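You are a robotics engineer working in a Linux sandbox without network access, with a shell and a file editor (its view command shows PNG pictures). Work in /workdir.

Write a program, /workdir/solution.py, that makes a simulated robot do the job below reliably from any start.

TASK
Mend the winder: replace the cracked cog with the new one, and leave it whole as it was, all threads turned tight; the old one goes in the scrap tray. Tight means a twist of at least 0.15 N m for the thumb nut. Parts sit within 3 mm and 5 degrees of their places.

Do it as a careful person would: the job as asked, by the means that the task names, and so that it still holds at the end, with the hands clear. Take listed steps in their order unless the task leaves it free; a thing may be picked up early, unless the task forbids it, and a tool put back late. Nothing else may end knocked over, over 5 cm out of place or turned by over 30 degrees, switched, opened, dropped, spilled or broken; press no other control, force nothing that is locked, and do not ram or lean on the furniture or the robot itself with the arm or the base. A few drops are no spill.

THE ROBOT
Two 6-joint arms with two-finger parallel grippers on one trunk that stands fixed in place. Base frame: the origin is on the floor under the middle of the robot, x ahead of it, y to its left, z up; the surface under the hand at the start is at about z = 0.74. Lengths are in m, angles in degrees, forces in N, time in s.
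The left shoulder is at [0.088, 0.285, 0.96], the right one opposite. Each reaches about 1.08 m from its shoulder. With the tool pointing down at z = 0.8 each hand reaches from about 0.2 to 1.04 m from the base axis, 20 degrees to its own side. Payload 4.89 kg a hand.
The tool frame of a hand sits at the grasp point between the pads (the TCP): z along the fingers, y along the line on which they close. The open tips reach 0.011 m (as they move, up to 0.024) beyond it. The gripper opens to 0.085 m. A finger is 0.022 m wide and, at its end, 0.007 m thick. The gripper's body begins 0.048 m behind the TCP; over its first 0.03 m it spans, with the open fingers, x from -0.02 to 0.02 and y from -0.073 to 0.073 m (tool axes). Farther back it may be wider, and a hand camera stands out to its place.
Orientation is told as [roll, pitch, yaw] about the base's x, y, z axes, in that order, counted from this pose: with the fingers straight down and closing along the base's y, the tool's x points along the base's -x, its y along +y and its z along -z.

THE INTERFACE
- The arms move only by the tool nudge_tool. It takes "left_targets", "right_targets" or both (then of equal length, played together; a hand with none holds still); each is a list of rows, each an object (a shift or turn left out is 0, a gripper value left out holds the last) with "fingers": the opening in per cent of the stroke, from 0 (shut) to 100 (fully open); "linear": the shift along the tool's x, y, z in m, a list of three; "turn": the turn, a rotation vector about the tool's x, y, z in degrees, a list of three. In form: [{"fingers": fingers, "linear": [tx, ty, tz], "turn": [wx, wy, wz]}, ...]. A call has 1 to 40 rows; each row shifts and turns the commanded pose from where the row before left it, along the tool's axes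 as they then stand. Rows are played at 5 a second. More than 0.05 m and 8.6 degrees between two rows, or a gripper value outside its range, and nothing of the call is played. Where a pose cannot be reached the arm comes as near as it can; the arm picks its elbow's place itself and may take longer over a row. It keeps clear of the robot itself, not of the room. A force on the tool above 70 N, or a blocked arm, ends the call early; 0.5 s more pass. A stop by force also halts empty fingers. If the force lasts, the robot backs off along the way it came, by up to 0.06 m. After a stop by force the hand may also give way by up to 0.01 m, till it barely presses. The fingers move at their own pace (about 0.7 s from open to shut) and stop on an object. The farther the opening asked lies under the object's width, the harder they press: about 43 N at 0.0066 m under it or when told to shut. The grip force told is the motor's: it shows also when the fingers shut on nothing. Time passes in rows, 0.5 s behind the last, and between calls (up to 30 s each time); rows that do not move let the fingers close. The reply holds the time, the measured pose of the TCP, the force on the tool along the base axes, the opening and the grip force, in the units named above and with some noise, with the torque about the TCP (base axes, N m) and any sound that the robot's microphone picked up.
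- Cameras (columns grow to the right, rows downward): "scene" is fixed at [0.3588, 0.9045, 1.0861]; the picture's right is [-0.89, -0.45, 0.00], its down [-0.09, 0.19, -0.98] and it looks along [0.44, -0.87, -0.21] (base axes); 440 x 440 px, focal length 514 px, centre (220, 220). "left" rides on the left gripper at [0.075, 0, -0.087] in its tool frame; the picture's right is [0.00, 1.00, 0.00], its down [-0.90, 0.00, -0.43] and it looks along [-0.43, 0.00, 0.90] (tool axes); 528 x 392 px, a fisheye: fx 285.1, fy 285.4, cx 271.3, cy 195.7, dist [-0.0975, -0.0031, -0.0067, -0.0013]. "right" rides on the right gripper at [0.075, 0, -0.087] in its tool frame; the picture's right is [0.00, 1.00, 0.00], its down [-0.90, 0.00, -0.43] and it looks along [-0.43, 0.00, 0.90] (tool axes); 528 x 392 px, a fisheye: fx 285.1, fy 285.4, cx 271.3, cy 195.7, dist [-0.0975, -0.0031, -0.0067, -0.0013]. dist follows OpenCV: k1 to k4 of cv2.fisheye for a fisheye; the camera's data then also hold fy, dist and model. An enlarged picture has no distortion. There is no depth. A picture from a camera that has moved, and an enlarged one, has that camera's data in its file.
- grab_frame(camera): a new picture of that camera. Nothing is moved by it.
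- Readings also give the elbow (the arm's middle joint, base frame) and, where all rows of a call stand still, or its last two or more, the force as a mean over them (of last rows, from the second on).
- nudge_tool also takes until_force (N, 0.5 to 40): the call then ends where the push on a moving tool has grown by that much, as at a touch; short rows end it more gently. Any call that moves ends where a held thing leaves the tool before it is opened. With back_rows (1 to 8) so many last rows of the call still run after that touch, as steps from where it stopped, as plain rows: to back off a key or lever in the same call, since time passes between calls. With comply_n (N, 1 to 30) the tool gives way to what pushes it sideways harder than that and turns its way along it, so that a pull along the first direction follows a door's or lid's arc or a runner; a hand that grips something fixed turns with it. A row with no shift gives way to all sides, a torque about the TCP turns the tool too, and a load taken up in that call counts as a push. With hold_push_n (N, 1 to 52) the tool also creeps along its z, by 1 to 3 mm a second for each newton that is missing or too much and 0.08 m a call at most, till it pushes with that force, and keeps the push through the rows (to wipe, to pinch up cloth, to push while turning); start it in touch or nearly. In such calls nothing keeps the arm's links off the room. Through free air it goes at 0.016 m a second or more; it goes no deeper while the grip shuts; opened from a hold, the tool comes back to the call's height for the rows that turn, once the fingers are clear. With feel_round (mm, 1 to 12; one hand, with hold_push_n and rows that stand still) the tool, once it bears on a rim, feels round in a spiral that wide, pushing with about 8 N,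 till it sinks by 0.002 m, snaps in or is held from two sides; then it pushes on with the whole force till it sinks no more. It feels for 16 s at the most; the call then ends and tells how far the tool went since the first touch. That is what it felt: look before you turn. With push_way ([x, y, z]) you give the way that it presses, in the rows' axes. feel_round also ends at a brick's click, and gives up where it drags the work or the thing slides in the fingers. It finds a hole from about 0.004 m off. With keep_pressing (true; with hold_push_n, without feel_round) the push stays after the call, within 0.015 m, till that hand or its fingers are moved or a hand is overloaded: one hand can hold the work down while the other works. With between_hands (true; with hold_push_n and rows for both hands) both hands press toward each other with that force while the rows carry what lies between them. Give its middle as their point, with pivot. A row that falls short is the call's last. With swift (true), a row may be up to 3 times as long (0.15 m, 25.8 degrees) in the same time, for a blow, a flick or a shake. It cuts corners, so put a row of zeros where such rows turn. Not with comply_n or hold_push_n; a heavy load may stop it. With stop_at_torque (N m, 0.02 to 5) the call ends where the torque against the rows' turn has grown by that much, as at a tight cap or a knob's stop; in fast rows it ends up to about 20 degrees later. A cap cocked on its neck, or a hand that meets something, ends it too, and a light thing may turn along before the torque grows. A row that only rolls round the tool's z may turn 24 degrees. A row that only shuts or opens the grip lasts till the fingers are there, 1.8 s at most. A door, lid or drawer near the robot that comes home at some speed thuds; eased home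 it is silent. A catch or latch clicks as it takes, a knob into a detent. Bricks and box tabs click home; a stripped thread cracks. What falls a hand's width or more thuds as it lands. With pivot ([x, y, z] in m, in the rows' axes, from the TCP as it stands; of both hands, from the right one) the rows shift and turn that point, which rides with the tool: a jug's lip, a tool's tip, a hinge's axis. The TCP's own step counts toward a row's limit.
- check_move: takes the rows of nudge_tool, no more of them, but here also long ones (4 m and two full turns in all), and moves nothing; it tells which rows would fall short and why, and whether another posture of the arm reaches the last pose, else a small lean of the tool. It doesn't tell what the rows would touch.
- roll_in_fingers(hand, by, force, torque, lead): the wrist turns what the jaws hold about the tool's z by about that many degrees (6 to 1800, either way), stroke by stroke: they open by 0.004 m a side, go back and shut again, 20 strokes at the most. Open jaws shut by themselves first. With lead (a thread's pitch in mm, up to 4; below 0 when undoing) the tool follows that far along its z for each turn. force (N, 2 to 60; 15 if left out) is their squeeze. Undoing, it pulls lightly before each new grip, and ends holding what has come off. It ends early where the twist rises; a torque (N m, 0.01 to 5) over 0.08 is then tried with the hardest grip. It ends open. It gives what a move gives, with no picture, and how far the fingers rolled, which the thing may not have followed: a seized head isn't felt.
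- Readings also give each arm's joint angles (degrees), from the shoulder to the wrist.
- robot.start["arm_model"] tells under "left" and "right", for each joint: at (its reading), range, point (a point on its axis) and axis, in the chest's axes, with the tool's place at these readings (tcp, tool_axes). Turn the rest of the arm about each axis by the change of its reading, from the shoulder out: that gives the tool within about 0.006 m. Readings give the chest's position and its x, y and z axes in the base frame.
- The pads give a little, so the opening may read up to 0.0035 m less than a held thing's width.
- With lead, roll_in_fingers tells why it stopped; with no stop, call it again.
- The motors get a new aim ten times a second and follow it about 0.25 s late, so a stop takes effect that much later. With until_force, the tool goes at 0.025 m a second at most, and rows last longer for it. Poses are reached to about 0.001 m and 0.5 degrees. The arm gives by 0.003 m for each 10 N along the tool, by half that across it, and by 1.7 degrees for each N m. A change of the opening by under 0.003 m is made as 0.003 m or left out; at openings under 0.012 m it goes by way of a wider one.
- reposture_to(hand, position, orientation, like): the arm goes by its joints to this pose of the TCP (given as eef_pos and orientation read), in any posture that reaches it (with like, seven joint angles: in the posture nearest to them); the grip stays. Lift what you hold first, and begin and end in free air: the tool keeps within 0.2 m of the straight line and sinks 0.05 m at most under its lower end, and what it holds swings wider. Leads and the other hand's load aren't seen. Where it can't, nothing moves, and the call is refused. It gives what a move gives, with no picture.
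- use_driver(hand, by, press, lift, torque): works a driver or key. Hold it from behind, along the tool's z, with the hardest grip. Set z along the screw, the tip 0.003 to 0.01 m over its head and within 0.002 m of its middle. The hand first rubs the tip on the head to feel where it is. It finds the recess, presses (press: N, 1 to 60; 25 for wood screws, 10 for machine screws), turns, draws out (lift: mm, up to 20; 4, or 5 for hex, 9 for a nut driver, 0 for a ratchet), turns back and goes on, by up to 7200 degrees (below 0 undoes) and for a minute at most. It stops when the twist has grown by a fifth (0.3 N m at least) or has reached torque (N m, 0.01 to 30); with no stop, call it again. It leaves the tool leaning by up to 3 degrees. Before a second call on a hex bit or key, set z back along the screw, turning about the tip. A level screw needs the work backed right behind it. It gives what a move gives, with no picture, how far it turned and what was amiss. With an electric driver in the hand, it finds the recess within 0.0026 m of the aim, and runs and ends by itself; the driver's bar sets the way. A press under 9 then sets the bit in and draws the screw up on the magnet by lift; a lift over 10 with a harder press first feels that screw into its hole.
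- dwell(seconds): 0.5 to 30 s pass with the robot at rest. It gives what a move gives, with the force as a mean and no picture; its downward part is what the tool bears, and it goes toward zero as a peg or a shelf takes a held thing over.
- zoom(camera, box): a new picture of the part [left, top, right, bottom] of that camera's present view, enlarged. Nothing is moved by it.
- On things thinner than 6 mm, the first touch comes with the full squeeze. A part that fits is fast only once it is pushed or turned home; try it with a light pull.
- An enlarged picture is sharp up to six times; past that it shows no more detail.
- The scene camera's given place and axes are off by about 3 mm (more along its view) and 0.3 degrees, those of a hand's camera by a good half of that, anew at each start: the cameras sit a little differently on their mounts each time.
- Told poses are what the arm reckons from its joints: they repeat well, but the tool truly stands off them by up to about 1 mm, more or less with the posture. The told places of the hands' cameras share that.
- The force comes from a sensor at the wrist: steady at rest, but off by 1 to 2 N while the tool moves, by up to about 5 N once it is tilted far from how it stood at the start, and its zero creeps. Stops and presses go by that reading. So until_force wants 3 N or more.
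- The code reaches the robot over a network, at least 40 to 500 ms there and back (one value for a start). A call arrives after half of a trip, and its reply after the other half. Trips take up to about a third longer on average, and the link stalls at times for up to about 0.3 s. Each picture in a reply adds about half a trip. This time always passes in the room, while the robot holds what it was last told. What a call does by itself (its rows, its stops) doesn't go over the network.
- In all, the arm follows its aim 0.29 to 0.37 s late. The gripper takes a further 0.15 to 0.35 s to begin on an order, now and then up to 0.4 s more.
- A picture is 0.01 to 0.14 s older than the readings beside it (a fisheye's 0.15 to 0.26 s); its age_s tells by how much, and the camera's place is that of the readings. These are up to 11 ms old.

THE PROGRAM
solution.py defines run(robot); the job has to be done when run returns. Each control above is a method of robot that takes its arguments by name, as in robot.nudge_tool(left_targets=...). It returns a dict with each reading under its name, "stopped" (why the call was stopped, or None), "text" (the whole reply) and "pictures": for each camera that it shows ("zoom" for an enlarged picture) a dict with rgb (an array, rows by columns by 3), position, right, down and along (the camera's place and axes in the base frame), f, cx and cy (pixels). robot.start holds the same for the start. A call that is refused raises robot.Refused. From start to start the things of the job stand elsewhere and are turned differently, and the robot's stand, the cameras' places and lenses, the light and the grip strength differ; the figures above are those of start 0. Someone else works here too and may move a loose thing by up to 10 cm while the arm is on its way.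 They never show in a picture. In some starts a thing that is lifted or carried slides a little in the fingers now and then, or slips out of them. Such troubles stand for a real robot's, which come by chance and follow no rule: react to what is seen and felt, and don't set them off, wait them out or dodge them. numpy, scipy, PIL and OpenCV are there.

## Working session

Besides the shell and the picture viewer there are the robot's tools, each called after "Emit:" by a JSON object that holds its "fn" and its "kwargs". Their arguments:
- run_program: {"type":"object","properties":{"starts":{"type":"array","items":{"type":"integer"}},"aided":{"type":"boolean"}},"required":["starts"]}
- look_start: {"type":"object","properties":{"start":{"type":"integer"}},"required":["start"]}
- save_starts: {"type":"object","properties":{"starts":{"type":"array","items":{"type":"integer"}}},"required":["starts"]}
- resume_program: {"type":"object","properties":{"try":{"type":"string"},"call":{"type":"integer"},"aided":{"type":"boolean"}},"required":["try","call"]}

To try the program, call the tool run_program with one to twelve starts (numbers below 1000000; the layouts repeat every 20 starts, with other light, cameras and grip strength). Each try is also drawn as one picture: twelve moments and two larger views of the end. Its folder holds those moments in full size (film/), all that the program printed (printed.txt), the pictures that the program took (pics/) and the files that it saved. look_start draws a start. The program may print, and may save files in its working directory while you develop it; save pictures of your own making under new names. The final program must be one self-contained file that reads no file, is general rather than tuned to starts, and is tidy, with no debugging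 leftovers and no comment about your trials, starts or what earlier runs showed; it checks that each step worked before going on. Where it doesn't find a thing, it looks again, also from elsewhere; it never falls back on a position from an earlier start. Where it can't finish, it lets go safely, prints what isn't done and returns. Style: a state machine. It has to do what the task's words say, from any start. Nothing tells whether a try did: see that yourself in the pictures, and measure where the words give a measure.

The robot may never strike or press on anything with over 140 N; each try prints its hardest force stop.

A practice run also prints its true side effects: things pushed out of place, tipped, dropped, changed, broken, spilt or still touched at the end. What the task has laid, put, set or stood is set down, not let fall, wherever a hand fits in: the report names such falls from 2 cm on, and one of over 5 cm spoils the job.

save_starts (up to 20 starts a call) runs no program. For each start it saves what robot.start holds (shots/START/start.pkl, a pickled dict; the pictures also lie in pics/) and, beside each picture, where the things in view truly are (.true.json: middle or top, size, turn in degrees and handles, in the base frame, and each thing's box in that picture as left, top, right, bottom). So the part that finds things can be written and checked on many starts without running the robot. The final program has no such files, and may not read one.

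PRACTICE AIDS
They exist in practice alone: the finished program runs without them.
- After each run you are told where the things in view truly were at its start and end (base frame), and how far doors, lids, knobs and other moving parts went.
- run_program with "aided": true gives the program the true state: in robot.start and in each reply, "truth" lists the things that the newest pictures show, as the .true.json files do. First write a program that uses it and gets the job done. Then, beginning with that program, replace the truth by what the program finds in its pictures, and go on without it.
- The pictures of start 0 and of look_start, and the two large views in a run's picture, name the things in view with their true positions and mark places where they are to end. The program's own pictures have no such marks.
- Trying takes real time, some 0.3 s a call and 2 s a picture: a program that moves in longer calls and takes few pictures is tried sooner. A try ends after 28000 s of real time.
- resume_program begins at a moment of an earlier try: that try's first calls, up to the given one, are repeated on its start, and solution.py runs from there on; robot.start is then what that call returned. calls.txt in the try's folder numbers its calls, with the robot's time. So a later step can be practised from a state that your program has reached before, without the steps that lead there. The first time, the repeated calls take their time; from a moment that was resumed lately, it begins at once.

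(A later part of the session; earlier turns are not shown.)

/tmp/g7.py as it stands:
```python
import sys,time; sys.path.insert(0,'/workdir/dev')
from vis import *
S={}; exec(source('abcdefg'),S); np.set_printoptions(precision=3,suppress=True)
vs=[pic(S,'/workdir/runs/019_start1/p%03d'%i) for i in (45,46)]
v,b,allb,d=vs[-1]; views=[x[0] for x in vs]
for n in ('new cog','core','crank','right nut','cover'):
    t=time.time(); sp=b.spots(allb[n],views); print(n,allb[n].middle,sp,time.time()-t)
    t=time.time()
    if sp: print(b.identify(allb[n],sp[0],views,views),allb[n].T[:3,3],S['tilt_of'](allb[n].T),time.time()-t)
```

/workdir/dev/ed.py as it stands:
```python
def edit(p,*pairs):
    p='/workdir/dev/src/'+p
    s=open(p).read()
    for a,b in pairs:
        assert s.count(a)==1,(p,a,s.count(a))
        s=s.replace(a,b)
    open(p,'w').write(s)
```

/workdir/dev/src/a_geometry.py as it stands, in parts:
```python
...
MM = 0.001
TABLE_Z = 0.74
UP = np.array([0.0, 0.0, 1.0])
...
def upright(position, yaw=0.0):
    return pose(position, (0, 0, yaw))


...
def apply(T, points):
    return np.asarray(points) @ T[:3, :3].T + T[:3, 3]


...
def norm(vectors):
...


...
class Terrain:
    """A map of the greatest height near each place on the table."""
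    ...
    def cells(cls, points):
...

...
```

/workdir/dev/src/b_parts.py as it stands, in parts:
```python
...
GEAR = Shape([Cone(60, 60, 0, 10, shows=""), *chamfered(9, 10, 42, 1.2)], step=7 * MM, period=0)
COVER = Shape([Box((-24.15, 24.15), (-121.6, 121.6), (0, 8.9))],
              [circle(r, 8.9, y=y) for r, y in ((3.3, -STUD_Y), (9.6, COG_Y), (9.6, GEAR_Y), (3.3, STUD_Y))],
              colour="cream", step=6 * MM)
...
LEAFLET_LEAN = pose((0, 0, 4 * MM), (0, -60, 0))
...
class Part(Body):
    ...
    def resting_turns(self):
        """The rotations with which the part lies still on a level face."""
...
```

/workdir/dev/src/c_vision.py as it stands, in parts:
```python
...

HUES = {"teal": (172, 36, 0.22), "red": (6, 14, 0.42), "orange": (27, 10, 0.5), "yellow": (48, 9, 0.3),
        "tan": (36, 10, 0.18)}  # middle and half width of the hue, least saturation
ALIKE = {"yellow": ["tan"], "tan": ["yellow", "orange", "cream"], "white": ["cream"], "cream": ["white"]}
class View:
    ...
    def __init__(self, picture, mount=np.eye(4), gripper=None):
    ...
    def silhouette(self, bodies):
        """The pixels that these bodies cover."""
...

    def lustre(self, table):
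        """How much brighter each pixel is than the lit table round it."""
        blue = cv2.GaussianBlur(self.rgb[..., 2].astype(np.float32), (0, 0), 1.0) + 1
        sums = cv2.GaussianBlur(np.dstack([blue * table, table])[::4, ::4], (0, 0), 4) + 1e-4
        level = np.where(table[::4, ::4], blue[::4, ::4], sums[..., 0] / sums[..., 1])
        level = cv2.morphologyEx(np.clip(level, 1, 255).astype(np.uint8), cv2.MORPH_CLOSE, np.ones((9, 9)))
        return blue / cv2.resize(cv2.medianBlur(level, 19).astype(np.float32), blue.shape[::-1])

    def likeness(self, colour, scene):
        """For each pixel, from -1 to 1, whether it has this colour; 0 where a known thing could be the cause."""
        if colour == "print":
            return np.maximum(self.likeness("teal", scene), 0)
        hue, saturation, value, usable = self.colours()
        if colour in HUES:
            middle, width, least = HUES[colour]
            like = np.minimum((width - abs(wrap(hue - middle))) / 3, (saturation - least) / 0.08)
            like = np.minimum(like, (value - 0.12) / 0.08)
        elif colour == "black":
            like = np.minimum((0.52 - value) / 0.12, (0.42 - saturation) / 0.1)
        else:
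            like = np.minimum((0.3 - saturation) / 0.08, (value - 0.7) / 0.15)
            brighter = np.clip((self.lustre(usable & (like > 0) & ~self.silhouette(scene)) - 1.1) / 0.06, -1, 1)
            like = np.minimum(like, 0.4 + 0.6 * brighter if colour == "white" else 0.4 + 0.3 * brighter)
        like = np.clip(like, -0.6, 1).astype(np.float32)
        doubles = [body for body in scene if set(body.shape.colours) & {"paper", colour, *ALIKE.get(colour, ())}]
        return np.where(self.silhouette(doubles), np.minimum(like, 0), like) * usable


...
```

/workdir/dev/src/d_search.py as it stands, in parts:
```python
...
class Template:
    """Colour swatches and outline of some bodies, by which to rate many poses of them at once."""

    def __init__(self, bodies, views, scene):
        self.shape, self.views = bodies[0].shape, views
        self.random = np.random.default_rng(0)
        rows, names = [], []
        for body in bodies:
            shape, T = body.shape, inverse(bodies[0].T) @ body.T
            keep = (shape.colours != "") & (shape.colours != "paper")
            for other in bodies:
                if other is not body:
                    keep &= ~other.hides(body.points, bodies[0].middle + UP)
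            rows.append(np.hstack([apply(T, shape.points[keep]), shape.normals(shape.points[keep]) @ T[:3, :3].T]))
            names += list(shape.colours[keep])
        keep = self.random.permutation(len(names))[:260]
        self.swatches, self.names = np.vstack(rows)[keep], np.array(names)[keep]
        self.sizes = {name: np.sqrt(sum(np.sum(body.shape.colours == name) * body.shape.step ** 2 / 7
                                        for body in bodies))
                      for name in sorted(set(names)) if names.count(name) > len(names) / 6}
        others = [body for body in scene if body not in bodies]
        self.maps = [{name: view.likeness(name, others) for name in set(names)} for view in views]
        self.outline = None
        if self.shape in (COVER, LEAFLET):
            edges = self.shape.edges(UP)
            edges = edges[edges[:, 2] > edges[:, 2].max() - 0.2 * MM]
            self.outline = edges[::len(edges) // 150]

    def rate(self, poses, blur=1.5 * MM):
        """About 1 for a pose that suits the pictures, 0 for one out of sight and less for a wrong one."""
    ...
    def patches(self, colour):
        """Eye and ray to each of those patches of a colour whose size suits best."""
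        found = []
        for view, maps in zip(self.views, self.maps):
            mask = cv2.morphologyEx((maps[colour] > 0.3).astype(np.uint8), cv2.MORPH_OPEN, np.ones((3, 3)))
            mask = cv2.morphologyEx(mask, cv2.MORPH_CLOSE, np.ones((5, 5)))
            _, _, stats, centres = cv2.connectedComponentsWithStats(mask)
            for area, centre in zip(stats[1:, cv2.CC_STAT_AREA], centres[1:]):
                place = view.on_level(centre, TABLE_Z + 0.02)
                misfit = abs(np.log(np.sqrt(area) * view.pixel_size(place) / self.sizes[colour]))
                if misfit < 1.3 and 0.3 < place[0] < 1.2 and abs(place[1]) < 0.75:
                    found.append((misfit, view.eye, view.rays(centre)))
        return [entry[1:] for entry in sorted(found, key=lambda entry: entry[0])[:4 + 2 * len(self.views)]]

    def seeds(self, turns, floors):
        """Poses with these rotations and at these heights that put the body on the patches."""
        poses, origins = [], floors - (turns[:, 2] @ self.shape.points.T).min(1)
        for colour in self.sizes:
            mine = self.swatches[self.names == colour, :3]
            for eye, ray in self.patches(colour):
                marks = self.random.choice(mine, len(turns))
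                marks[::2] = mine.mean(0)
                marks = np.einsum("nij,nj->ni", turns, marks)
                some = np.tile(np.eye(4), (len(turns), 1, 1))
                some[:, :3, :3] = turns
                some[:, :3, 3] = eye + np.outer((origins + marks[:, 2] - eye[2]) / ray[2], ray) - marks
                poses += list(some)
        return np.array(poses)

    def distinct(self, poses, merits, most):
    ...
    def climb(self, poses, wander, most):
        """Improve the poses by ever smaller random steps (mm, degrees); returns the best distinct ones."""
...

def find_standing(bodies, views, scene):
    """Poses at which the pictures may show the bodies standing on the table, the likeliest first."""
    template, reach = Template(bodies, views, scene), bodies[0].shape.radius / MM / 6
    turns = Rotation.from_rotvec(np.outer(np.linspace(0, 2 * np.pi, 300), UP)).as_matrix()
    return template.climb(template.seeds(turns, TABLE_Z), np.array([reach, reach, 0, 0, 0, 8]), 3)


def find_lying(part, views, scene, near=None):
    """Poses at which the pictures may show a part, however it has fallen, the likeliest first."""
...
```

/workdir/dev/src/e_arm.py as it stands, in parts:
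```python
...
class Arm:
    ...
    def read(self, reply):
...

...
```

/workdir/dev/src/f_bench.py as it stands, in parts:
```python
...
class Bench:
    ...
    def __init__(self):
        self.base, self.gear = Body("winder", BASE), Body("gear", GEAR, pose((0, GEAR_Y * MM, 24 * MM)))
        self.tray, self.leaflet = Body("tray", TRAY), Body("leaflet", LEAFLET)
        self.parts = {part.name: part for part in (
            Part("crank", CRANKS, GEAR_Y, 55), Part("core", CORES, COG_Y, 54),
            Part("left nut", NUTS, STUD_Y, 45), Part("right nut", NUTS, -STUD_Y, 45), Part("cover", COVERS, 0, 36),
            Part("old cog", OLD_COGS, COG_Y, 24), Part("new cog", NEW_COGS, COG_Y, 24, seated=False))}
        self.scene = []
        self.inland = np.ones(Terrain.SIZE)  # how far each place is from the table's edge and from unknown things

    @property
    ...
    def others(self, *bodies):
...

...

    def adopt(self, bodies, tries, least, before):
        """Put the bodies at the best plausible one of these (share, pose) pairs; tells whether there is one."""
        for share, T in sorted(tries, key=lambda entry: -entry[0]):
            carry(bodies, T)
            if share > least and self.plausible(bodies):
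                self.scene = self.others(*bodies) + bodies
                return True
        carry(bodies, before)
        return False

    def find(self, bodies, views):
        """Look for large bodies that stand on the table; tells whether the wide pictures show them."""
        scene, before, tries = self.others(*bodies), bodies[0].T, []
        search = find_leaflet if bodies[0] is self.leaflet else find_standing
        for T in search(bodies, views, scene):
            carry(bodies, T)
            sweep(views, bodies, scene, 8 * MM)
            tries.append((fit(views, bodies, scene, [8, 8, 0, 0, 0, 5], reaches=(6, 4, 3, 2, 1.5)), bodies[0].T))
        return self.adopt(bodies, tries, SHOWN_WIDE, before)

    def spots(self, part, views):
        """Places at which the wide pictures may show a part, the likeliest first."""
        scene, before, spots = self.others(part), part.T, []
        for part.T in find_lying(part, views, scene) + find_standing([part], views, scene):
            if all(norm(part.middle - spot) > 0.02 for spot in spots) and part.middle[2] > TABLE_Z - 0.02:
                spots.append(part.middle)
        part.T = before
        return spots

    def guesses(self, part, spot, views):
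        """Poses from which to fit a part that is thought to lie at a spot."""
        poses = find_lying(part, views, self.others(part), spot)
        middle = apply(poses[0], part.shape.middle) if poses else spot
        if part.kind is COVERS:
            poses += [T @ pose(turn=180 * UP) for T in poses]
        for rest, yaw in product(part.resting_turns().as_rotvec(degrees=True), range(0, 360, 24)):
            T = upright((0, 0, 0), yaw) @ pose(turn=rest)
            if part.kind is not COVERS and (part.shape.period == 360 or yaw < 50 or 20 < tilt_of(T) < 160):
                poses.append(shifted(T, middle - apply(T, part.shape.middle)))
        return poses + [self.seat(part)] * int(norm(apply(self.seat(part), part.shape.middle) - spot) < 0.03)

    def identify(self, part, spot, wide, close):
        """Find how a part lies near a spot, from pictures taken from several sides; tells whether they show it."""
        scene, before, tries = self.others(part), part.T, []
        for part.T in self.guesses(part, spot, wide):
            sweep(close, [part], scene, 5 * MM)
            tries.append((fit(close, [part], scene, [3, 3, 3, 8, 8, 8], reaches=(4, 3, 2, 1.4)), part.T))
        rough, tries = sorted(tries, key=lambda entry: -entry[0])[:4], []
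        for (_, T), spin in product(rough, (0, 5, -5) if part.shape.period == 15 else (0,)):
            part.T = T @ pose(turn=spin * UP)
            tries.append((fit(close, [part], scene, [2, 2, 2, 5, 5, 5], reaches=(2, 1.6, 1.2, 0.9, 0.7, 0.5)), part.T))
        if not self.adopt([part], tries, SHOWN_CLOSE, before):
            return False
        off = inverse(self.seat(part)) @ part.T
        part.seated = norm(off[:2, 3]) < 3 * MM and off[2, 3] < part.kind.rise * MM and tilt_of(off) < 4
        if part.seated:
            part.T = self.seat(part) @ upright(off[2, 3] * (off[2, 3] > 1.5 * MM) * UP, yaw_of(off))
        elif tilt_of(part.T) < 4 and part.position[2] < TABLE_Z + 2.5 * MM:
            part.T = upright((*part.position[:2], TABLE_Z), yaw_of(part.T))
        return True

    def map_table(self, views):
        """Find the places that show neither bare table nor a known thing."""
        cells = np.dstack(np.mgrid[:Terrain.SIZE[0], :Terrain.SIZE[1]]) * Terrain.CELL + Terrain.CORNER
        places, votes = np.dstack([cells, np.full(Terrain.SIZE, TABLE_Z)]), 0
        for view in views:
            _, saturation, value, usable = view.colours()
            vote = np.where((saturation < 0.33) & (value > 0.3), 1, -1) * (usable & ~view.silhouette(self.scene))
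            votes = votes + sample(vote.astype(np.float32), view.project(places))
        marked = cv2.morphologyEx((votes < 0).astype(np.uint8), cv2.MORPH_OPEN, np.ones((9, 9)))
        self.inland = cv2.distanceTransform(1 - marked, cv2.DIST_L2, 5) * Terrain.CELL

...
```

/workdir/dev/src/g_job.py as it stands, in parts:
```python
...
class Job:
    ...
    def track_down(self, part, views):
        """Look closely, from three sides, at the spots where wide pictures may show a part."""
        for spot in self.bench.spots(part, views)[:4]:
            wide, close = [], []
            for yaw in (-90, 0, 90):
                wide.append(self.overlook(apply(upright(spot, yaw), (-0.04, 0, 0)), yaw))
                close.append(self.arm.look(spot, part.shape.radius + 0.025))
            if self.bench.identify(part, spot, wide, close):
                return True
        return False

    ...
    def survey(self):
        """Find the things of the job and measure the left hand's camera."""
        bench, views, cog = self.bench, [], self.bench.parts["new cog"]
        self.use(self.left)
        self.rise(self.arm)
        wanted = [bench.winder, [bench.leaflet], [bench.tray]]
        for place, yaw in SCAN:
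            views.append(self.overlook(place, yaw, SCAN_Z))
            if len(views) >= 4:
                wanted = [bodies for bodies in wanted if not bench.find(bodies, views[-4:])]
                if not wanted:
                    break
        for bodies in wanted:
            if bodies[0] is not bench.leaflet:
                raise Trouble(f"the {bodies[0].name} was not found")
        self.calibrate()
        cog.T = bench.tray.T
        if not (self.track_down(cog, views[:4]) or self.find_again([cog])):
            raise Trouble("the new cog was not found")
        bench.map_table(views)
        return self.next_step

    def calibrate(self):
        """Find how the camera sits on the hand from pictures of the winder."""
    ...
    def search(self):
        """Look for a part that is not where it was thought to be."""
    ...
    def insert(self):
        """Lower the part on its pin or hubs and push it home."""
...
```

View /tmp/m.png

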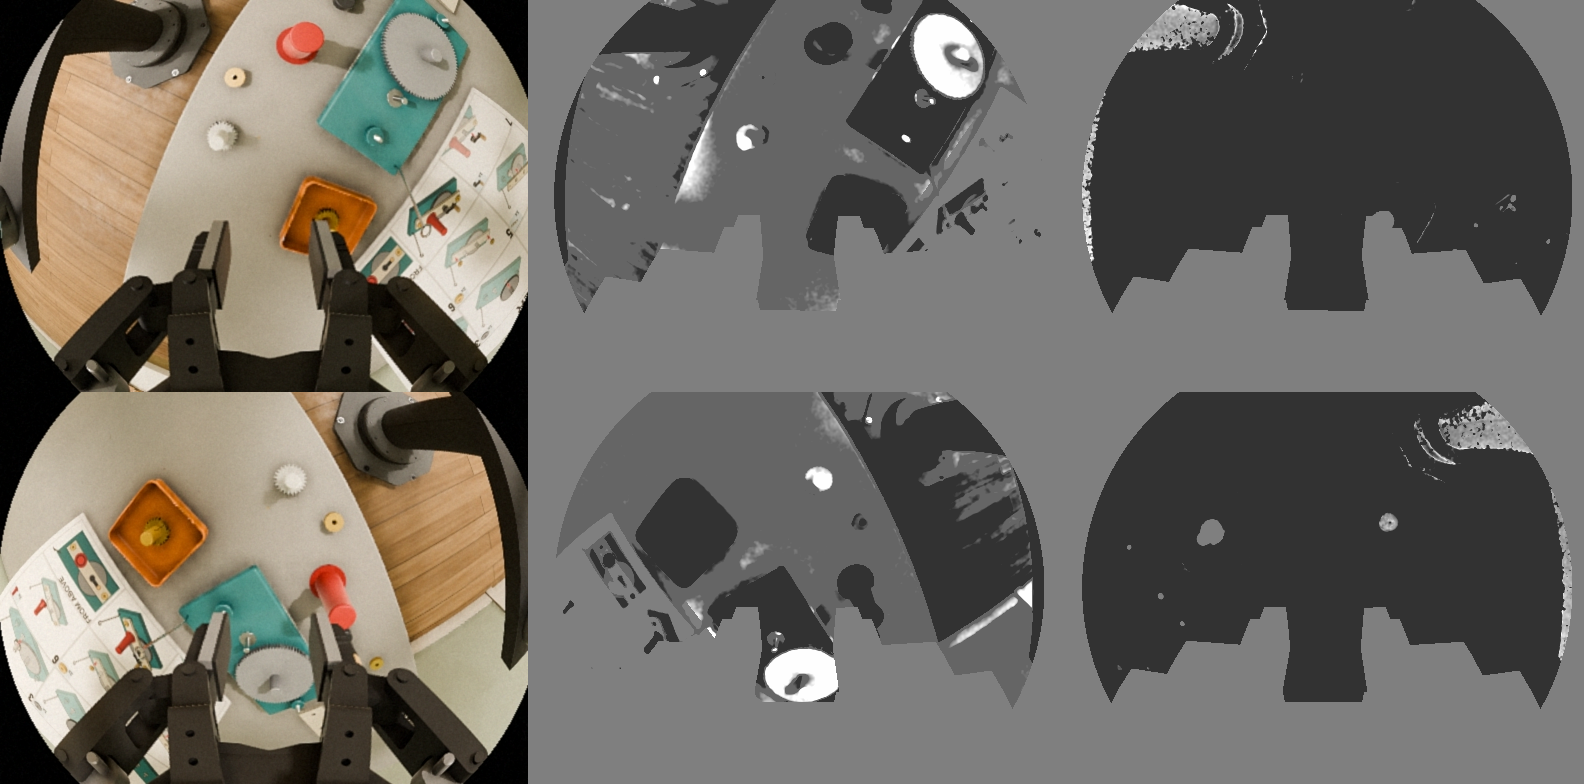

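```bash
cd /workdir; python3 - <<'E'
import sys; sys.path.insert(0,'dev')
from ed import edit
edit('c_vision.py',
('"yellow": (48, 9, 0.3)','"yellow": (46, 12, 0.2)'),
('''            like = np.minimum(like, (value - 0.12) / 0.08)
''','''            like = np.minimum(like, (value - 0.12) / 0.08)
            if colour == "yellow":
                like = np.where(value > 1.1, np.maximum(like, 0), like)
'''),
('''            brighter = np.clip((self.lustre(usable & (like > 0) & ~self.silhouette(scene)) - 1.1) / 0.06, -1, 1)
''','''            brighter = np.clip((self.lustre(usable & (like > 0), scene) - 1.1) / 0.06, -1, 1)
'''),
('''    def lustre(self, table):
        """How much brighter each pixel is than the lit table round it."""
''','''    def lustre(self, pale, scene):
        """How much brighter each pixel is than the lit table round it, or than the gear."""
        table, gear = pale & ~self.silhouette(scene), pale & self.silhouette([b for b in scene if b.shape is GEAR])
'''),
('''        return blue / cv2.resize(cv2.medianBlur(level, 19).astype(np.float32), blue.shape[::-1])
''','''        level = cv2.resize(cv2.medianBlur(level, 19).astype(np.float32), blue.shape[::-1])
        if gear.any():
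            level[gear] = np.quantile(blue[gear], 0.6)
        return blue / level
'''),
('''        doubles = [body for body in scene if set(body.shape.colours) & {"paper", colour, *ALIKE.get(colour, ())}]
''','''        if colour == "yellow":
            like = np.where(self.silhouette([b for b in scene if b.shape is COVER]), like * (saturation > 0.3), like)
        doubles = [body for body in scene if set(body.shape.colours) & {"paper", colour, *ALIKE.get(colour, ())}]
'''))
edit('d_search.py',
('''    def __init__(self, bodies, views, scene):
        self.shape, self.views = bodies[0].shape, views
''','''    def __init__(self, bodies, views, scene, table):
        self.shape, self.views, self.table = bodies[0].shape, views, table
'''),
('''                if misfit < 1.3 and 0.3 < place[0] < 1.2 and abs(place[1]) < 0.75:''','''                if misfit < 1.3 and self.table[Terrain.cells(place)]:'''),
('''def find_standing(bodies, views, scene):
    """Poses at which the pictures may show the bodies standing on the table, the likeliest first."""
    template, reach = Template(bodies, views, scene), bodies[0].shape.radius / MM / 6
    turns = Rotation.from_rotvec(np.outer(np.linspace(0, 2 * np.pi, 300), UP)).as_matrix()
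    return template.climb(template.seeds(turns, TABLE_Z), np.array([reach, reach, 0, 0, 0, 8]), 3)
''','@@'),
)
s=open('dev/src/d_search.py').read()
s=s[:s.index('@@')].rstrip('\n')+'''

    def standing(self):
        """Poses at which the pictures may show the bodies standing on the table, the likeliest first."""
        turns = Rotation.from_rotvec(np.outer(np.linspace(0, 2 * np.pi, 300), UP)).as_matrix()
        reach = self.shape.radius / MM / 6
        return self.climb(self.seeds(turns, TABLE_Z), [reach, reach, 0, 0, 0, 8], 3)

    def leaning(self):
        """The same for the leaflet on its stand."""
        turns = np.array([(upright((0, 0, 0), yaw) @ LEAFLET_LEAN)[:3, :3] for yaw in np.linspace(-30, 30, 600)])
        return self.climb(self.seeds(turns, TABLE_Z + 3 * MM), [12, 12, 0, 0, 0, 4], 3)

    def fallen(self, rests, near=None):
        """The same for a part that has fallen, on the table or the winder, roughly into one of these rotations."""
        random, count, shape = self.random, 700, self.shape
        leans = Rotation.from_rotvec(random.normal(size=(count, 3)) * random.choice([0, 0.15, 0.5], (count, 1)))
        yaws = Rotation.from_rotvec(np.outer(random.uniform(0, 2 * np.pi, count), UP))
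        turns = (yaws * leans * rests[random.integers(len(rests), size=count)]).as_matrix()
        seeds = self.seeds(turns, TABLE_Z + random.choice([0, 0, 0, 22, 22, 34, 45, 60], count) * MM)
        if near is not None:
            seeds = seeds[norm(seeds[:, :3, :3] @ shape.middle + seeds[:, :3, 3] - near) < shape.radius + 0.02]
        return self.climb(seeds, 3 * [min(shape.radius / MM / 4, 10)] + 3 * [min(0.7 / shape.radius, 25)], 6)


'''
s=s.replace("        return np.array(poses)\n","        return np.reshape(poses, (-1, 4, 4))\n")
open('dev/src/d_search.py','w').write(s)
edit('f_bench.py',
('''        self.inland = np.ones(Terrain.SIZE)  # how far each place is from the table's edge and from unknown things
''','''        self.inland = np.zeros(Terrain.SIZE, np.float32)  # how far each place is from the table's edge and from clutter
        self.inland[50:350, 15:515] = 1
'''),
('''    def adopt(self''','''    def template(self, bodies, views):
        return Template(bodies, views, self.scene, cv2.dilate(self.inland, np.ones((11, 11))) > 0)

    def adopt(self'''),
('''        search = find_leaflet if bodies[0] is self.leaflet else find_standing
        for T in search(bodies, views, scene):
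''','''        template = self.template(bodies, views)
        for T in template.leaning() if bodies[0] is self.leaflet else template.standing():
'''),
('''        scene, before, spots = self.others(part), part.T, []
        for part.T in find_lying(part, views, scene) + find_standing([part], views, scene):
            if all(norm(part.middle - spot) > 0.02 for spot in spots) and part.middle[2] > TABLE_Z - 0.02:
                spots.append(part.middle)
        part.T = before
        return spots
''','''        template, spots = self.template([part], views), []
        poses = template.fallen(part.resting_turns()) + template.standing()
        for T in sorted(poses, key=lambda T: -template.rate(T[None])[0]):
            middle = apply(T, part.shape.middle)
            if all(norm(middle - spot) > part.shape.radius for spot in spots) and middle[2] > TABLE_Z - 0.02:
                spots.append(middle)
        return spots
'''),
('poses = find_lying(part, views, self.others(part), spot)','poses = self.template([part], views).fallen(part.resting_turns(), spot)'),
('''        for part.T in self.guesses(part, spot, wide):
''','''        for T in self.guesses(part, spot, wide):
            part.T = T
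'''),
('''        self.inland = cv2.distanceTransform(1 - marked, cv2.DIST_L2, 5) * Terrain.CELL''','''        self.inland = cv2.distanceTransform((1 - marked) * (self.inland > 0), cv2.DIST_L2, 5) * Terrain.CELL'''))
edit('g_job.py',
('''        self.calibrate()
''','''        bench.map_table(views)
        self.calibrate()
'''),
('''        bench.map_table(views)
        return self.next_step''','''        return self.next_step'''),
('''        for spot in self.bench.spots(part, views)[:4]:
''','''        spots = self.bench.spots(part, views)[:4]
        if all(norm(part.middle - spot) > 0.02 for spot in spots):
            spots.append(part.middle)
        for spot in spots:
'''))
E
sed -i "s/^for n in ('new cog'/b.map_table(views)\nfor n in ('new cog'/" /tmp/g7.py; python3 /tmp/g7.py; cat /tmp/t5.py | head -30
```

```text
new cog [ 0.54  -0.012  0.761] [array([ 0.49 , -0.048,  0.761])] 1.7700810432434082
False [ 0.54  -0.012  0.74 ] 0.0 3.026829719543457
core [0.513 0.1   0.787] [array([0.515, 0.102, 0.783])] 1.4463419914245605
True [0.513 0.101 0.74 ] 0.0 3.04364013671875
crank [0.529 0.207 0.764] [array([0.385, 0.003, 0.725]), array([0.391, 0.072, 0.797]), array([0.381, 0.066, 0.757])] 2.7953786849975586
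False [0.529 0.19  0.74 ] 8.537736462515939e-07 3.9369184970855713
right nut [0.47  0.026 0.745] [array([0.472, 0.027, 0.741]), array([0.473, 0.023, 0.755]), array([ 0.284, -0.066,  0.745]), array([ 0.265, -0.065,  0.745])] 2.3812386989593506
True [0.469 0.025 0.74 ] 8.537736462515939e-07 2.001889705657959
cover [0.647 0.446 0.744] [array([0.447, 0.001, 0.805]), array([ 0.595, -0.019,  0.744])] 3.768171548843384
False [0.647 0.446 0.74 ] 8.537736462515939e-07 3.3364803791046143
import sys,time; sys.path.insert(0,'dev')
from vis import *
exec(source('abcd')); S=globals()
for s in map(int,sys.argv[1:]):
    bs,tr=true_bodies(S,s); L=list(bs.values()); W=L[:8]
    V=[mkview(S,f'out/sv{s}/o{i}w') for i in range(4)]
    out=f'{s:2d}'
    def err(T,T0,p=360): return f'({(T[0,3]-T0[0,3])*1e3:3.0f},{(T[1,3]-T0[1,3])*1e3:3.0f},{wrap(yaw_of(T)-yaw_of(T0),p):3.0f})'
    def rank(bodies,ps,sc):
        res=[]
        for T in ps:
            carry(bodies,T); sweep(V,bodies,sc,0.008); sh=fit(V,bodies,sc,[8,8,0,0,0,5],reaches=(6,4,3,2,1.5)); res.append((Template(bodies,V,sc).rate(bodies[0].T[None])[0],sh,bodies[0].T))
        carry(bodies,max(res,key=lambda r:r[0]+r[1])[2])
        return ' '.join(f'{a:.2f}/{b:.2f}' for a,b,_ in res)
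    t=time.time(); T0=W[0].T
    r=rank(W,find_standing(W,V,[]),[]); out+=' W '+err(W[0].T,T0)+r
    lf=Body('leaflet',LEAFLET); r=rank([lf],find_leaflet(lf,V,W),W); T=lf.T
    c=apply(upright(T[:3,3],yaw_of(T)),[0.098,0,0])[:2]-tr['leaflet']['centre'][:2]; out+=f' L({c[0]*1e3:3.0f},{c[1]*1e3:3.0f},{yaw_of(T)-tr["leaflet"]["yaw"]-90:3.0f})'+r
    sc=W+[lf]
    for n,p in (('tray',90),('new',15)):
        b=bs[n]; T0=b.T; r=rank([b],find_standing([b],V,sc),sc)
        out+=f' {n} '+err(b.T,T0,p)+r; sc=sc+[b]
    print(out,f'{time.time()-t:.0f}s',flush=True)
```

```bash
cd /workdir; wc -l dev/src/*.py; ls runs | tail -8; cat /tmp/o_drop.py; cat dev/build.py
```

```text
  289 dev/src/a_geometry.py
  111 dev/src/b_parts.py
  268 dev/src/c_vision.py
  130 dev/src/d_search.py
  198 dev/src/e_arm.py
  264 dev/src/f_bench.py
  467 dev/src/g_job.py
  113 dev/src/z_dev.py
 1840 total
018_start16
018_start17
018_start18
018_start19
019_start1
019_start13
019_start3
019_start9
OPTS["drop"]=0.4
"""build.py [final] [opts=file.py] [resume=rundir:call]"""
import sys,glob,pickle,base64,zlib
args=dict(a.split('=') if '=' in a else (a,1) for a in sys.argv[1:])
src=''.join(open(f).read() for f in sorted(glob.glob('/workdir/dev/src/[a-y]_*.py')))
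if 'final' not in args:
    o=''
    if 'resume' in args:
        d,c=args['resume'].split(':'); snap=pickle.load(open(f'/workdir/runs/{d}/snaps.pkl','rb'))[int(c)]
        o+='OPTS["resume"]=pickle.loads(zlib.decompress(base64.b64decode("%s")))\n'%base64.b64encode(zlib.compress(pickle.dumps(snap))).decode()
        print('resume state',snap['state'],snap['part'])
    if 'opts' in args: o+=open(args['opts']).read()
    src+=open('/workdir/dev/src/z_dev.py').read().replace('#OPTS#',o)
open('/workdir/solution.py','w').write(src); compile(src,'solution.py','exec'); print(len(src.split('\n')),'lines')
```

```bash
cd /workdir; cat dev/src/a_geometry.py dev/src/b_parts.py
```

```text
"""Mend the ball winder: take it apart, swap the cracked cog and build it up again.

Parts are found by colour and then measured by fitting their shapes to the edges in the
hand cameras' pictures.  Poses are 4 x 4 matrices in the base frame; shapes are given in mm.
"""
from contextlib import suppress
from dataclasses import dataclass
from functools import cache
from itertools import product

import cv2
import numpy as np
from scipy.spatial.transform import Rotation

MM = 0.001
TABLE_Z = 0.74
UP = np.array([0.0, 0.0, 1.0])


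class Trouble(Exception):
    """A step cannot be finished."""


class Dropped(Trouble):
    """The hand has lost what it held."""


# ---------------------------------------------------------------- poses

def pose(position=(0, 0, 0), turn=(0, 0, 0)):
    """The pose with this position and this rotation vector (degrees)."""
    T = np.eye(4)
    T[:3, :3] = Rotation.from_rotvec(turn, degrees=True).as_matrix()
    T[:3, 3] = position
    return T


def upright(position, yaw=0.0):
    return pose(position, (0, 0, yaw))


def hand_down(position, yaw=0.0):
    """The tool with its fingers straight down; at yaw 0 its camera is on the robot's side."""
    return upright(position, yaw) @ pose(turn=(0, 180, 0))


def inverse(T):
    return np.linalg.inv(T)


def apply(T, points):
    return np.asarray(points) @ T[:3, :3].T + T[:3, 3]


def shifted(T, shift):
    return pose(shift) @ T


def turned(T, turn, centre):
    """T turned by a rotation vector (degrees, base axes) about a point."""
    return pose(centre, turn) @ pose(-np.asarray(centre)) @ T


def turn_between(A, B):
    """The rotation vector (degrees, base axes) that takes the axes of A to those of B."""
    return Rotation.from_matrix(B[:3, :3] @ A[:3, :3].T).as_rotvec(degrees=True)


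def blend(A, B, share):
    return pose(A[:3, 3] + share * (B[:3, 3] - A[:3, 3]), share * turn_between(A, B)) @ pose(-A[:3, 3]) @ A


def yaw_of(T):
    return np.degrees(np.arctan2(-T[0, 1], T[1, 1]))


def tilt_of(T):
    return np.degrees(np.arccos(np.clip(T[2, 2], -1, 1)))


def wrap(angle, period=360.0):
    return (angle + period / 2) % period - period / 2


def norm(vectors):
    return np.linalg.norm(vectors, axis=-1)


def unit(vectors):
    return vectors / (norm(vectors)[..., None] + 1e-12)


# ---------------------------------------------------------------- shapes

def segments(corners, step=1.2 * MM):
    """Points and directions along a chain of straight lines."""
    rows = []
    for a, b in zip(corners[:-1], corners[1:]):
        n = int(norm(b - a) / step + 1.01)
        points = a + np.outer((np.arange(n) + 0.5) / n, b - a)
        rows.append(np.hstack([points, np.tile(unit(b - a), (n, 1))]))
    return np.vstack(rows)


def circle(radius, z, x=0.0, y=0.0):
    """Points and directions along a level circle."""
    n = int(4.3 * radius + 8.1)
    a = np.arange(n) * 2 * np.pi / n
    c, s, zero = np.cos(a), np.sin(a), np.zeros(n)
    return np.column_stack([(x + radius * c) * MM, (y + radius * s) * MM, zero + z * MM, -s, c, zero])


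def teeth(count, root, tip, z):
    """Points and directions along the outline of a cog."""
    a = (np.arange(count + 1)[:, None] + [-0.32, -0.16, 0.16, 0.32]).ravel()[:-3] * 2 * np.pi / count
    r = np.resize([root, tip, tip, root], len(a))
    return segments(np.column_stack([r * np.cos(a), r * np.sin(a), np.full(len(a), z)]) * MM, 2 * MM)


class Cone:
    """An upright frustum.  `shows` names its crisp edges: bottom, top, sides."""

    def __init__(self, r0, r1, z0, z1, x=0.0, y=0.0, shows="bts", colour=None):
        self.rims = [circle(r, z, x, y) for key, r, z in (("b", r0, z0), ("t", r1, z1)) if key in shows]
        self.r0, self.r1, self.z0, self.z1 = r0 * MM, r1 * MM, z0 * MM, z1 * MM
        self.at = np.array([x, y]) * MM
        self.slope = (r1 - r0) / (z1 - z0)
        self.shows, self.colour = shows, colour

    def edges(self, eye):
        rows = list(self.rims)
        towards = eye[:2] - self.at
        cosine = (self.r0 + self.slope * (eye[2] - self.z0)) / (norm(towards) + 1e-9)
        if "s" in self.shows and abs(cosine) < 1:
            for a in np.arctan2(towards[1], towards[0]) + np.array([-1, 1]) * np.arccos(cosine):
                out = np.array([np.cos(a), np.sin(a)])
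                rows.append(segments(np.array([[*(self.at + self.r0 * out), self.z0],
                                               [*(self.at + self.r1 * out), self.z1]])))
        return rows

    def distance(self, p):
        radius = self.r0 + self.slope * (np.clip(p[..., 2], self.z0, self.z1) - self.z0)
        radial = norm(p[..., :2] - self.at) - radius
        axial = np.maximum(self.z0 - p[..., 2], p[..., 2] - self.z1)
        return np.hypot(np.maximum(radial, 0), np.maximum(axial, 0)) + np.minimum(np.maximum(radial, axial), 0)

    def hides(self, p, ray, skin):
        dz = np.where(abs(ray[:, 2]) < 1e-9, 1e-9, ray[:, 2])
        ta, tb = (self.z0 + skin - p[:, 2]) / dz, (self.z1 - skin - p[:, 2]) / dz
        near, far = np.maximum(np.minimum(ta, tb), 0), np.minimum(np.maximum(ta, tb), 1)
        o, d = p[:, :2] - self.at, ray[:, :2]
        r, dr = self.r0 - skin + self.slope * (p[:, 2] - self.z0), self.slope * dz
        a, b, c = (d * d).sum(1) - dr * dr, (o * d).sum(1) - r * dr, (o * o).sum(1) - r * r
        t = np.array([near, far, np.clip(-b / np.maximum(a, 1e-12), near, far)])
        return (near < far) & ((a * t * t + 2 * b * t + c).min(0) < 0)

    def surface(self, step):
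        rows = []
        profile = np.array([[0, 0, self.z0], [self.r0, 0, self.z0], [self.r1, 0, self.z1], [0, 0, self.z1]])
        for r, _, z in np.vstack([profile, segments(profile, step)[:, :3]]):
            a = np.linspace(0, 2 * np.pi, int(2 * np.pi * r / step) + 3)[1:]
            rows.append(np.column_stack([self.at[0] + r * np.cos(a), self.at[1] + r * np.sin(a), 0 * a + z]))
        return np.vstack(rows)


class Box:
    """A block.  `shows` names its crisp edges: bottom, top, sides."""

    def __init__(self, x, y, z, shows="bts", colour=None):
        self.low, self.high = np.sort([x, y, z]).T * MM
        ring = np.array([[x[i], y[j], 0] for i, j in ((0, 0), (1, 0), (1, 1), (0, 1), (0, 0))]) * MM
        bottom, top = ring + z[0] * MM * UP, ring + z[1] * MM * UP
        chains = {"b": [bottom], "t": [top], "s": [np.array(pair) for pair in zip(bottom[:4], top)]}
        self.lines = [segments(chain) for key in shows for chain in chains[key]]
        self.colour = colour

    def edges(self, eye):
        return self.lines

    def distance(self, p):
        d = np.maximum(self.low - p, p - self.high)
        return norm(np.maximum(d, 0)) + np.minimum(d.max(-1), 0)

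    def hides(self, p, ray, skin):
        ray = np.where(abs(ray) < 1e-9, 1e-9, ray)
        ta, tb = (self.low + skin - p) / ray, (self.high - skin - p) / ray
        return np.maximum(np.minimum(ta, tb).max(1), 0) < np.minimum(np.maximum(ta, tb).min(1), 1)

    def surface(self, step):
        axes = [np.linspace(a, b, int((b - a) / step) + 2) for a, b in zip(self.low, self.high)]
        grid = np.stack(np.meshgrid(*axes), -1).reshape(-1, 3)
        return grid[self.distance(grid) > -1e-6]


class Shape:
    """Solids and further edge lines that make up one rigid thing.

    The lines `under` show only from below.  `period` is the turn about z after which the
    thing looks the same (0 if it is round).
    """

    def __init__(self, solids, lines=(), under=(), colour="", step=5 * MM, period=360):
        self.solids, self.lines, self.under, self.step, self.period = solids, list(lines), list(under), step, period
        self.skins = [solid.surface(step) for solid in solids]
        pieces = self.skins + [line[::3, :3] for line in self.lines + self.under]
        names = [solid.colour or colour for solid in solids] + [""] * (len(pieces) - len(solids))
        points, colours = np.vstack(pieces), np.repeat(names, [len(piece) for piece in pieces])
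        outside = self.distance(points) > -0.2 * MM
        self.points, self.colours = points[outside], colours[outside]
        self.middle = (points.min(0) + points.max(0)) / 2
        self.radius = norm(points - self.middle).max()

    def edges(self, eye):
        rows = self.lines + [row for solid in self.solids for row in solid.edges(eye)]
        return np.vstack([np.zeros((0, 6))] + rows + (self.under if eye[2] < 0 else []))

    def distance(self, points):
        return np.min([solid.distance(points) for solid in self.solids], axis=0)

    def normals(self, points):
        return unit(np.stack([self.distance(points + d) - self.distance(points - d) for d in np.eye(3) * MM / 2], -1))

    def hides(self, points, eye):
        """Which points the shape hides from the eye."""
        rays = eye - points
        share = np.clip(((self.middle - points) * rays).sum(1) / (rays * rays).sum(1), 0, 1)
        near = norm(points + share[:, None] * rays - self.middle) < self.radius
        if near.any():
            near[near] = np.any([solid.hides(points[near], rays[near], 0.1 * MM) for solid in self.solids], axis=0)
        return near


class Body:
    """A shape at a pose."""

    def __init__(self, name, shape, T=np.eye(4)):
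        self.name, self.shape, self.T = name, shape, T

    @property
    def position(self):
        return self.T[:3, 3]

    @property
    def middle(self):
        return apply(self.T, self.shape.middle)

    @property
    def points(self):
        return apply(self.T, self.shape.points)

    def distance(self, points):
        return self.shape.distance(apply(inverse(self.T), points))

    def hides(self, points, eye):
        back = inverse(self.T)
        return self.shape.hides(apply(back, points), apply(back, eye))


def carry(bodies, T):
    """Move the bodies as one so that the first comes to T."""
    motion = T @ inverse(bodies[0].T)
    for body in bodies:
        body.T = motion @ body.T


class Terrain:
    """A map of the greatest height near each place on the table."""

    CELL, CORNER, SIZE = 3 * MM, np.array([0.15, -0.8]), (420, 600)

    def __init__(self, bodies, margin):
        heights = np.full(self.SIZE, TABLE_Z, np.float32)
        for body in bodies:
            points = body.points
            np.maximum.at(heights, self.cells(points), points[:, 2])
        heights = cv2.morphologyEx(heights, cv2.MORPH_CLOSE, np.ones((5, 5)))
        width = 2 * round(margin / self.CELL) + 1
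        self.heights = cv2.dilate(heights, cv2.getStructuringElement(cv2.MORPH_ELLIPSE, (width, width)))

    @classmethod
    def cells(cls, points):
        index = np.clip(np.round((points[..., :2] - cls.CORNER) / cls.CELL), 0, np.array(cls.SIZE) - 1).astype(int)
        return index[..., 0], index[..., 1]

    def depth(self, points):
        """How far the lowest of these points lies under the terrain."""
        return (self.heights[self.cells(points)] - points[..., 2]).max(-1)


# ---------------------------------------------------------------- the things of the job

STUD_Y, COG_Y, GEAR_Y = 106.5, -48.4, 30.0


def chamfered(radius, z0, z1, chamfer, y=0.0, colour=None):
    return [Cone(radius, radius, z0, z1 - chamfer, y=y, colour=colour),
            Cone(radius, radius - chamfer, z1 - chamfer, z1, y=y, shows="t", colour=colour)]


def cog_shape(colour):
    return Shape([Cone(16.2, 16.2, 0, 9.7, shows=""), *chamfered(9, 10.3, 42, 1.3)],
                 [teeth(24, 16.6, 19.3, 9.8)], [teeth(24, 16.6, 19.3, 0), circle(4.3, 0)], colour, 4 * MM, period=15)


def wire_guide():
    """The yarn guide at the base's far corner, as a chain of short rods."""
    path = segments(np.array([[54, -122, 22], [54, -122, 48], [68, -148, 128]]) * MM, 8 * MM)[:, :3] / MM
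    return [Cone(2.5, 2.5, z - 4, z + 4, x, y, "") for x, y, z in path] + [Cone(7, 7, 126, 142, 70, -151, "")]


BASE = Shape(
    [Box((-65.3, 65.3), (-135.3, 123.6), (0, 19.5), shows="t", colour="teal"),
     Box((-63, 63), (-133, 121.3), (19.5, 22), shows="", colour="teal"),
     Cone(12, 12, 22, 23.6, y=COG_Y, shows="t"), *chamfered(4, 23.6, 51, 1, COG_Y),
     *chamfered(12, 22, 36, 1.2, -STUD_Y, "teal"), *chamfered(12, 22, 36, 1.2, STUD_Y, "teal"),
     Cone(3.1, 3.1, 36, 51.8, y=-STUD_Y), Cone(3.1, 3.1, 36, 51.8, y=STUD_Y), *wire_guide()], step=7 * MM)
GEAR = Shape([Cone(60, 60, 0, 10, shows=""), *chamfered(9, 10, 42, 1.2)], step=7 * MM, period=0)
COVER = Shape([Box((-24.15, 24.15), (-121.6, 121.6), (0, 8.9))],
              [circle(r, 8.9, y=y) for r, y in ((3.3, -STUD_Y), (9.6, COG_Y), (9.6, GEAR_Y), (3.3, STUD_Y))],
              colour="cream", step=6 * MM)
NUT = Shape([Cone(6, 6, 0, 1.9, shows=""), Cone(12.1, 12.1, 1.9, 9.5)], [circle(3.2, 9.5)],
            [circle(6, 0), circle(3.2, 0)], "yellow", 3 * MM, period=0)
CORE = Shape([Cone(25.7, 25.7, 0, 2.7, shows="ts"), Cone(18.9, 14.7, 2.7, 90.6, shows="s"),
              Cone(15.6, 15.6, 90.6, 93.6), Cone(15.6, 13, 93.6, 95, shows="")],
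             under=[circle(25.7, 0), circle(9.3, 0)], colour="red", period=0)
CRANK = Shape([Cone(12.7, 12.7, 0, 17.6, shows="bs"), Cone(12.7, 12, 17.6, 18.5, shows="t"),
               Box((-6.2, 6.2), (11, 45.3), (12.1, 17.9), shows="bt"), Cone(4, 4, 0, 12.1, y=40, shows="bs"),
               Cone(4.9, 7.9, 17.9, 27, y=40, shows="bs", colour="tan"),
               Cone(7.9, 7.9, 27, 46.3, y=40, shows="ts", colour="tan"),
               Cone(7.9, 6, 46.3, 48, y=40, shows="", colour="tan")], colour="black", step=4 * MM)
TRAY = Shape([Box((-52, 52), (-52, 52), (0, 4), shows=""),
              *(Box(*((s * 51.6, s * 54.8), (-48, 48))[::order], (4, 23.5), shows="t")
                for s in (-1, 1) for order in (-1, 1))], colour="orange", step=7 * MM, period=90)
LEAFLET = Shape([Box((0, 300), (-210, 210), (-2, 0), shows="t", colour="paper"),
                 *(Box(x, y, (0, 0.5), shows="", colour="print")
                   for x, y in (((16, 32), (-185, -74)), ((56, 72), (-185, -74)), ((25, 50), (-45, 50)),
                                ((192, 220), (95, 170))))], step=10 * MM)
LEAFLET_LEAN = pose((0, 0, 4 * MM), (0, -60, 0))


def finger_tip(opening):
    """How far the finger tips reach beyond the TCP."""
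    return np.interp(opening, [0.0, 0.025, 0.05, 0.07, 0.085], [0.024, 0.024, 0.0215, 0.017, 0.011])


@cache
def gripper_shape(opening, camera=True):
    """The gripper with its wrist and camera, in the tool frame."""
    gap, tip = opening / 2 / MM, finger_tip(opening) / MM
    solids = [Box((-21, 21), (-40, 40), (-78, -48)), Cone(42, 42, -200, -70), Cone(60, 60, -300, -200),
              Box((-64, -38), (-18, 18), (-128, -78))] + camera * [Box((58, 98), (-18, 18), (-125, -84))]
    for s in (-1, 1):
        solids += [Box((-11, 11), (s * gap, s * (gap + 8)), (tip - 38, tip)),
                   Box((-8, 8), (s * gap, s * (gap + 14)), (tip - 38, tip - 6)),
                   Box((-19, 19), (s * (gap - 1), s * (gap + 30)), (tip - 60, tip - 40)),
                   Box((-19, 19), (s * (gap / 2 + 2), s * (gap / 3 + 59)), (-95, tip - 60))]
    return Shape(solids, step=10 * MM)


@dataclass(eq=False)
class Pinch:
    """A place (mm) where the fingers can close across a part's z axis, with their tips `depth` beyond it."""
    point: tuple
    width: float
    depth: float
    along_x: bool = False


@dataclass(eq=False)
class Kind:
    """How a kind of part is handled."""
    shape: Shape
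    pinches: list  # the first is the one by which the part is fitted
    yaw: float  # of the tool at the winder
    rise: float  # mm above its seat at which the part comes free
    peek: float  # mm by which it is held aside so that the camera sees its seat
    rests: list  # pairs of turns about z and then x that lay it down in a way other than upright


CRANKS = Kind(CRANK, [Pinch((0, 0, 9), 26, 6, True), Pinch((0, 40, 37), 16, 9)], -90, 11, 0, [(97, 90), (-97, 90)])
CORES = Kind(CORE, [Pinch((0, 0, 54), 33, 11)], 0, 12, 30, [(0, 96)])
NUTS = Kind(NUT, [Pinch((0, 0, 6), 24, 4)], 90, 8, 15, [(0, 90), (0, 180)])
COVERS = Kind(COVER, [Pinch((0, y, 4.5), 48, 3, True) for y in (0, -25, 55, -75, 85)], -90, 30, 0, [])
OLD_COGS, NEW_COGS = (Kind(cog_shape(colour), [Pinch((0, 0, 31), 18, 11)], 0, 27, 25, [(0, 108), (0, 180)])
                      for colour in ("yellow", "white"))


class Part(Body):
    """A part that comes off.  `seat` is its pose on the winder, in the base plate's frame."""

    def __init__(self, name, kind, y, z, seated=True):
        super().__init__(name, kind.shape, pose((0, y * MM, z * MM)))
        self.kind, self.seat, self.seated = kind, self.T, seated
        self.untouched = True

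    def resting_turns(self):
        """The rotations with which the part lies still on a level face."""
        return Rotation.from_euler("zx", [(0, 0)] + self.kind.rests, degrees=True)
```

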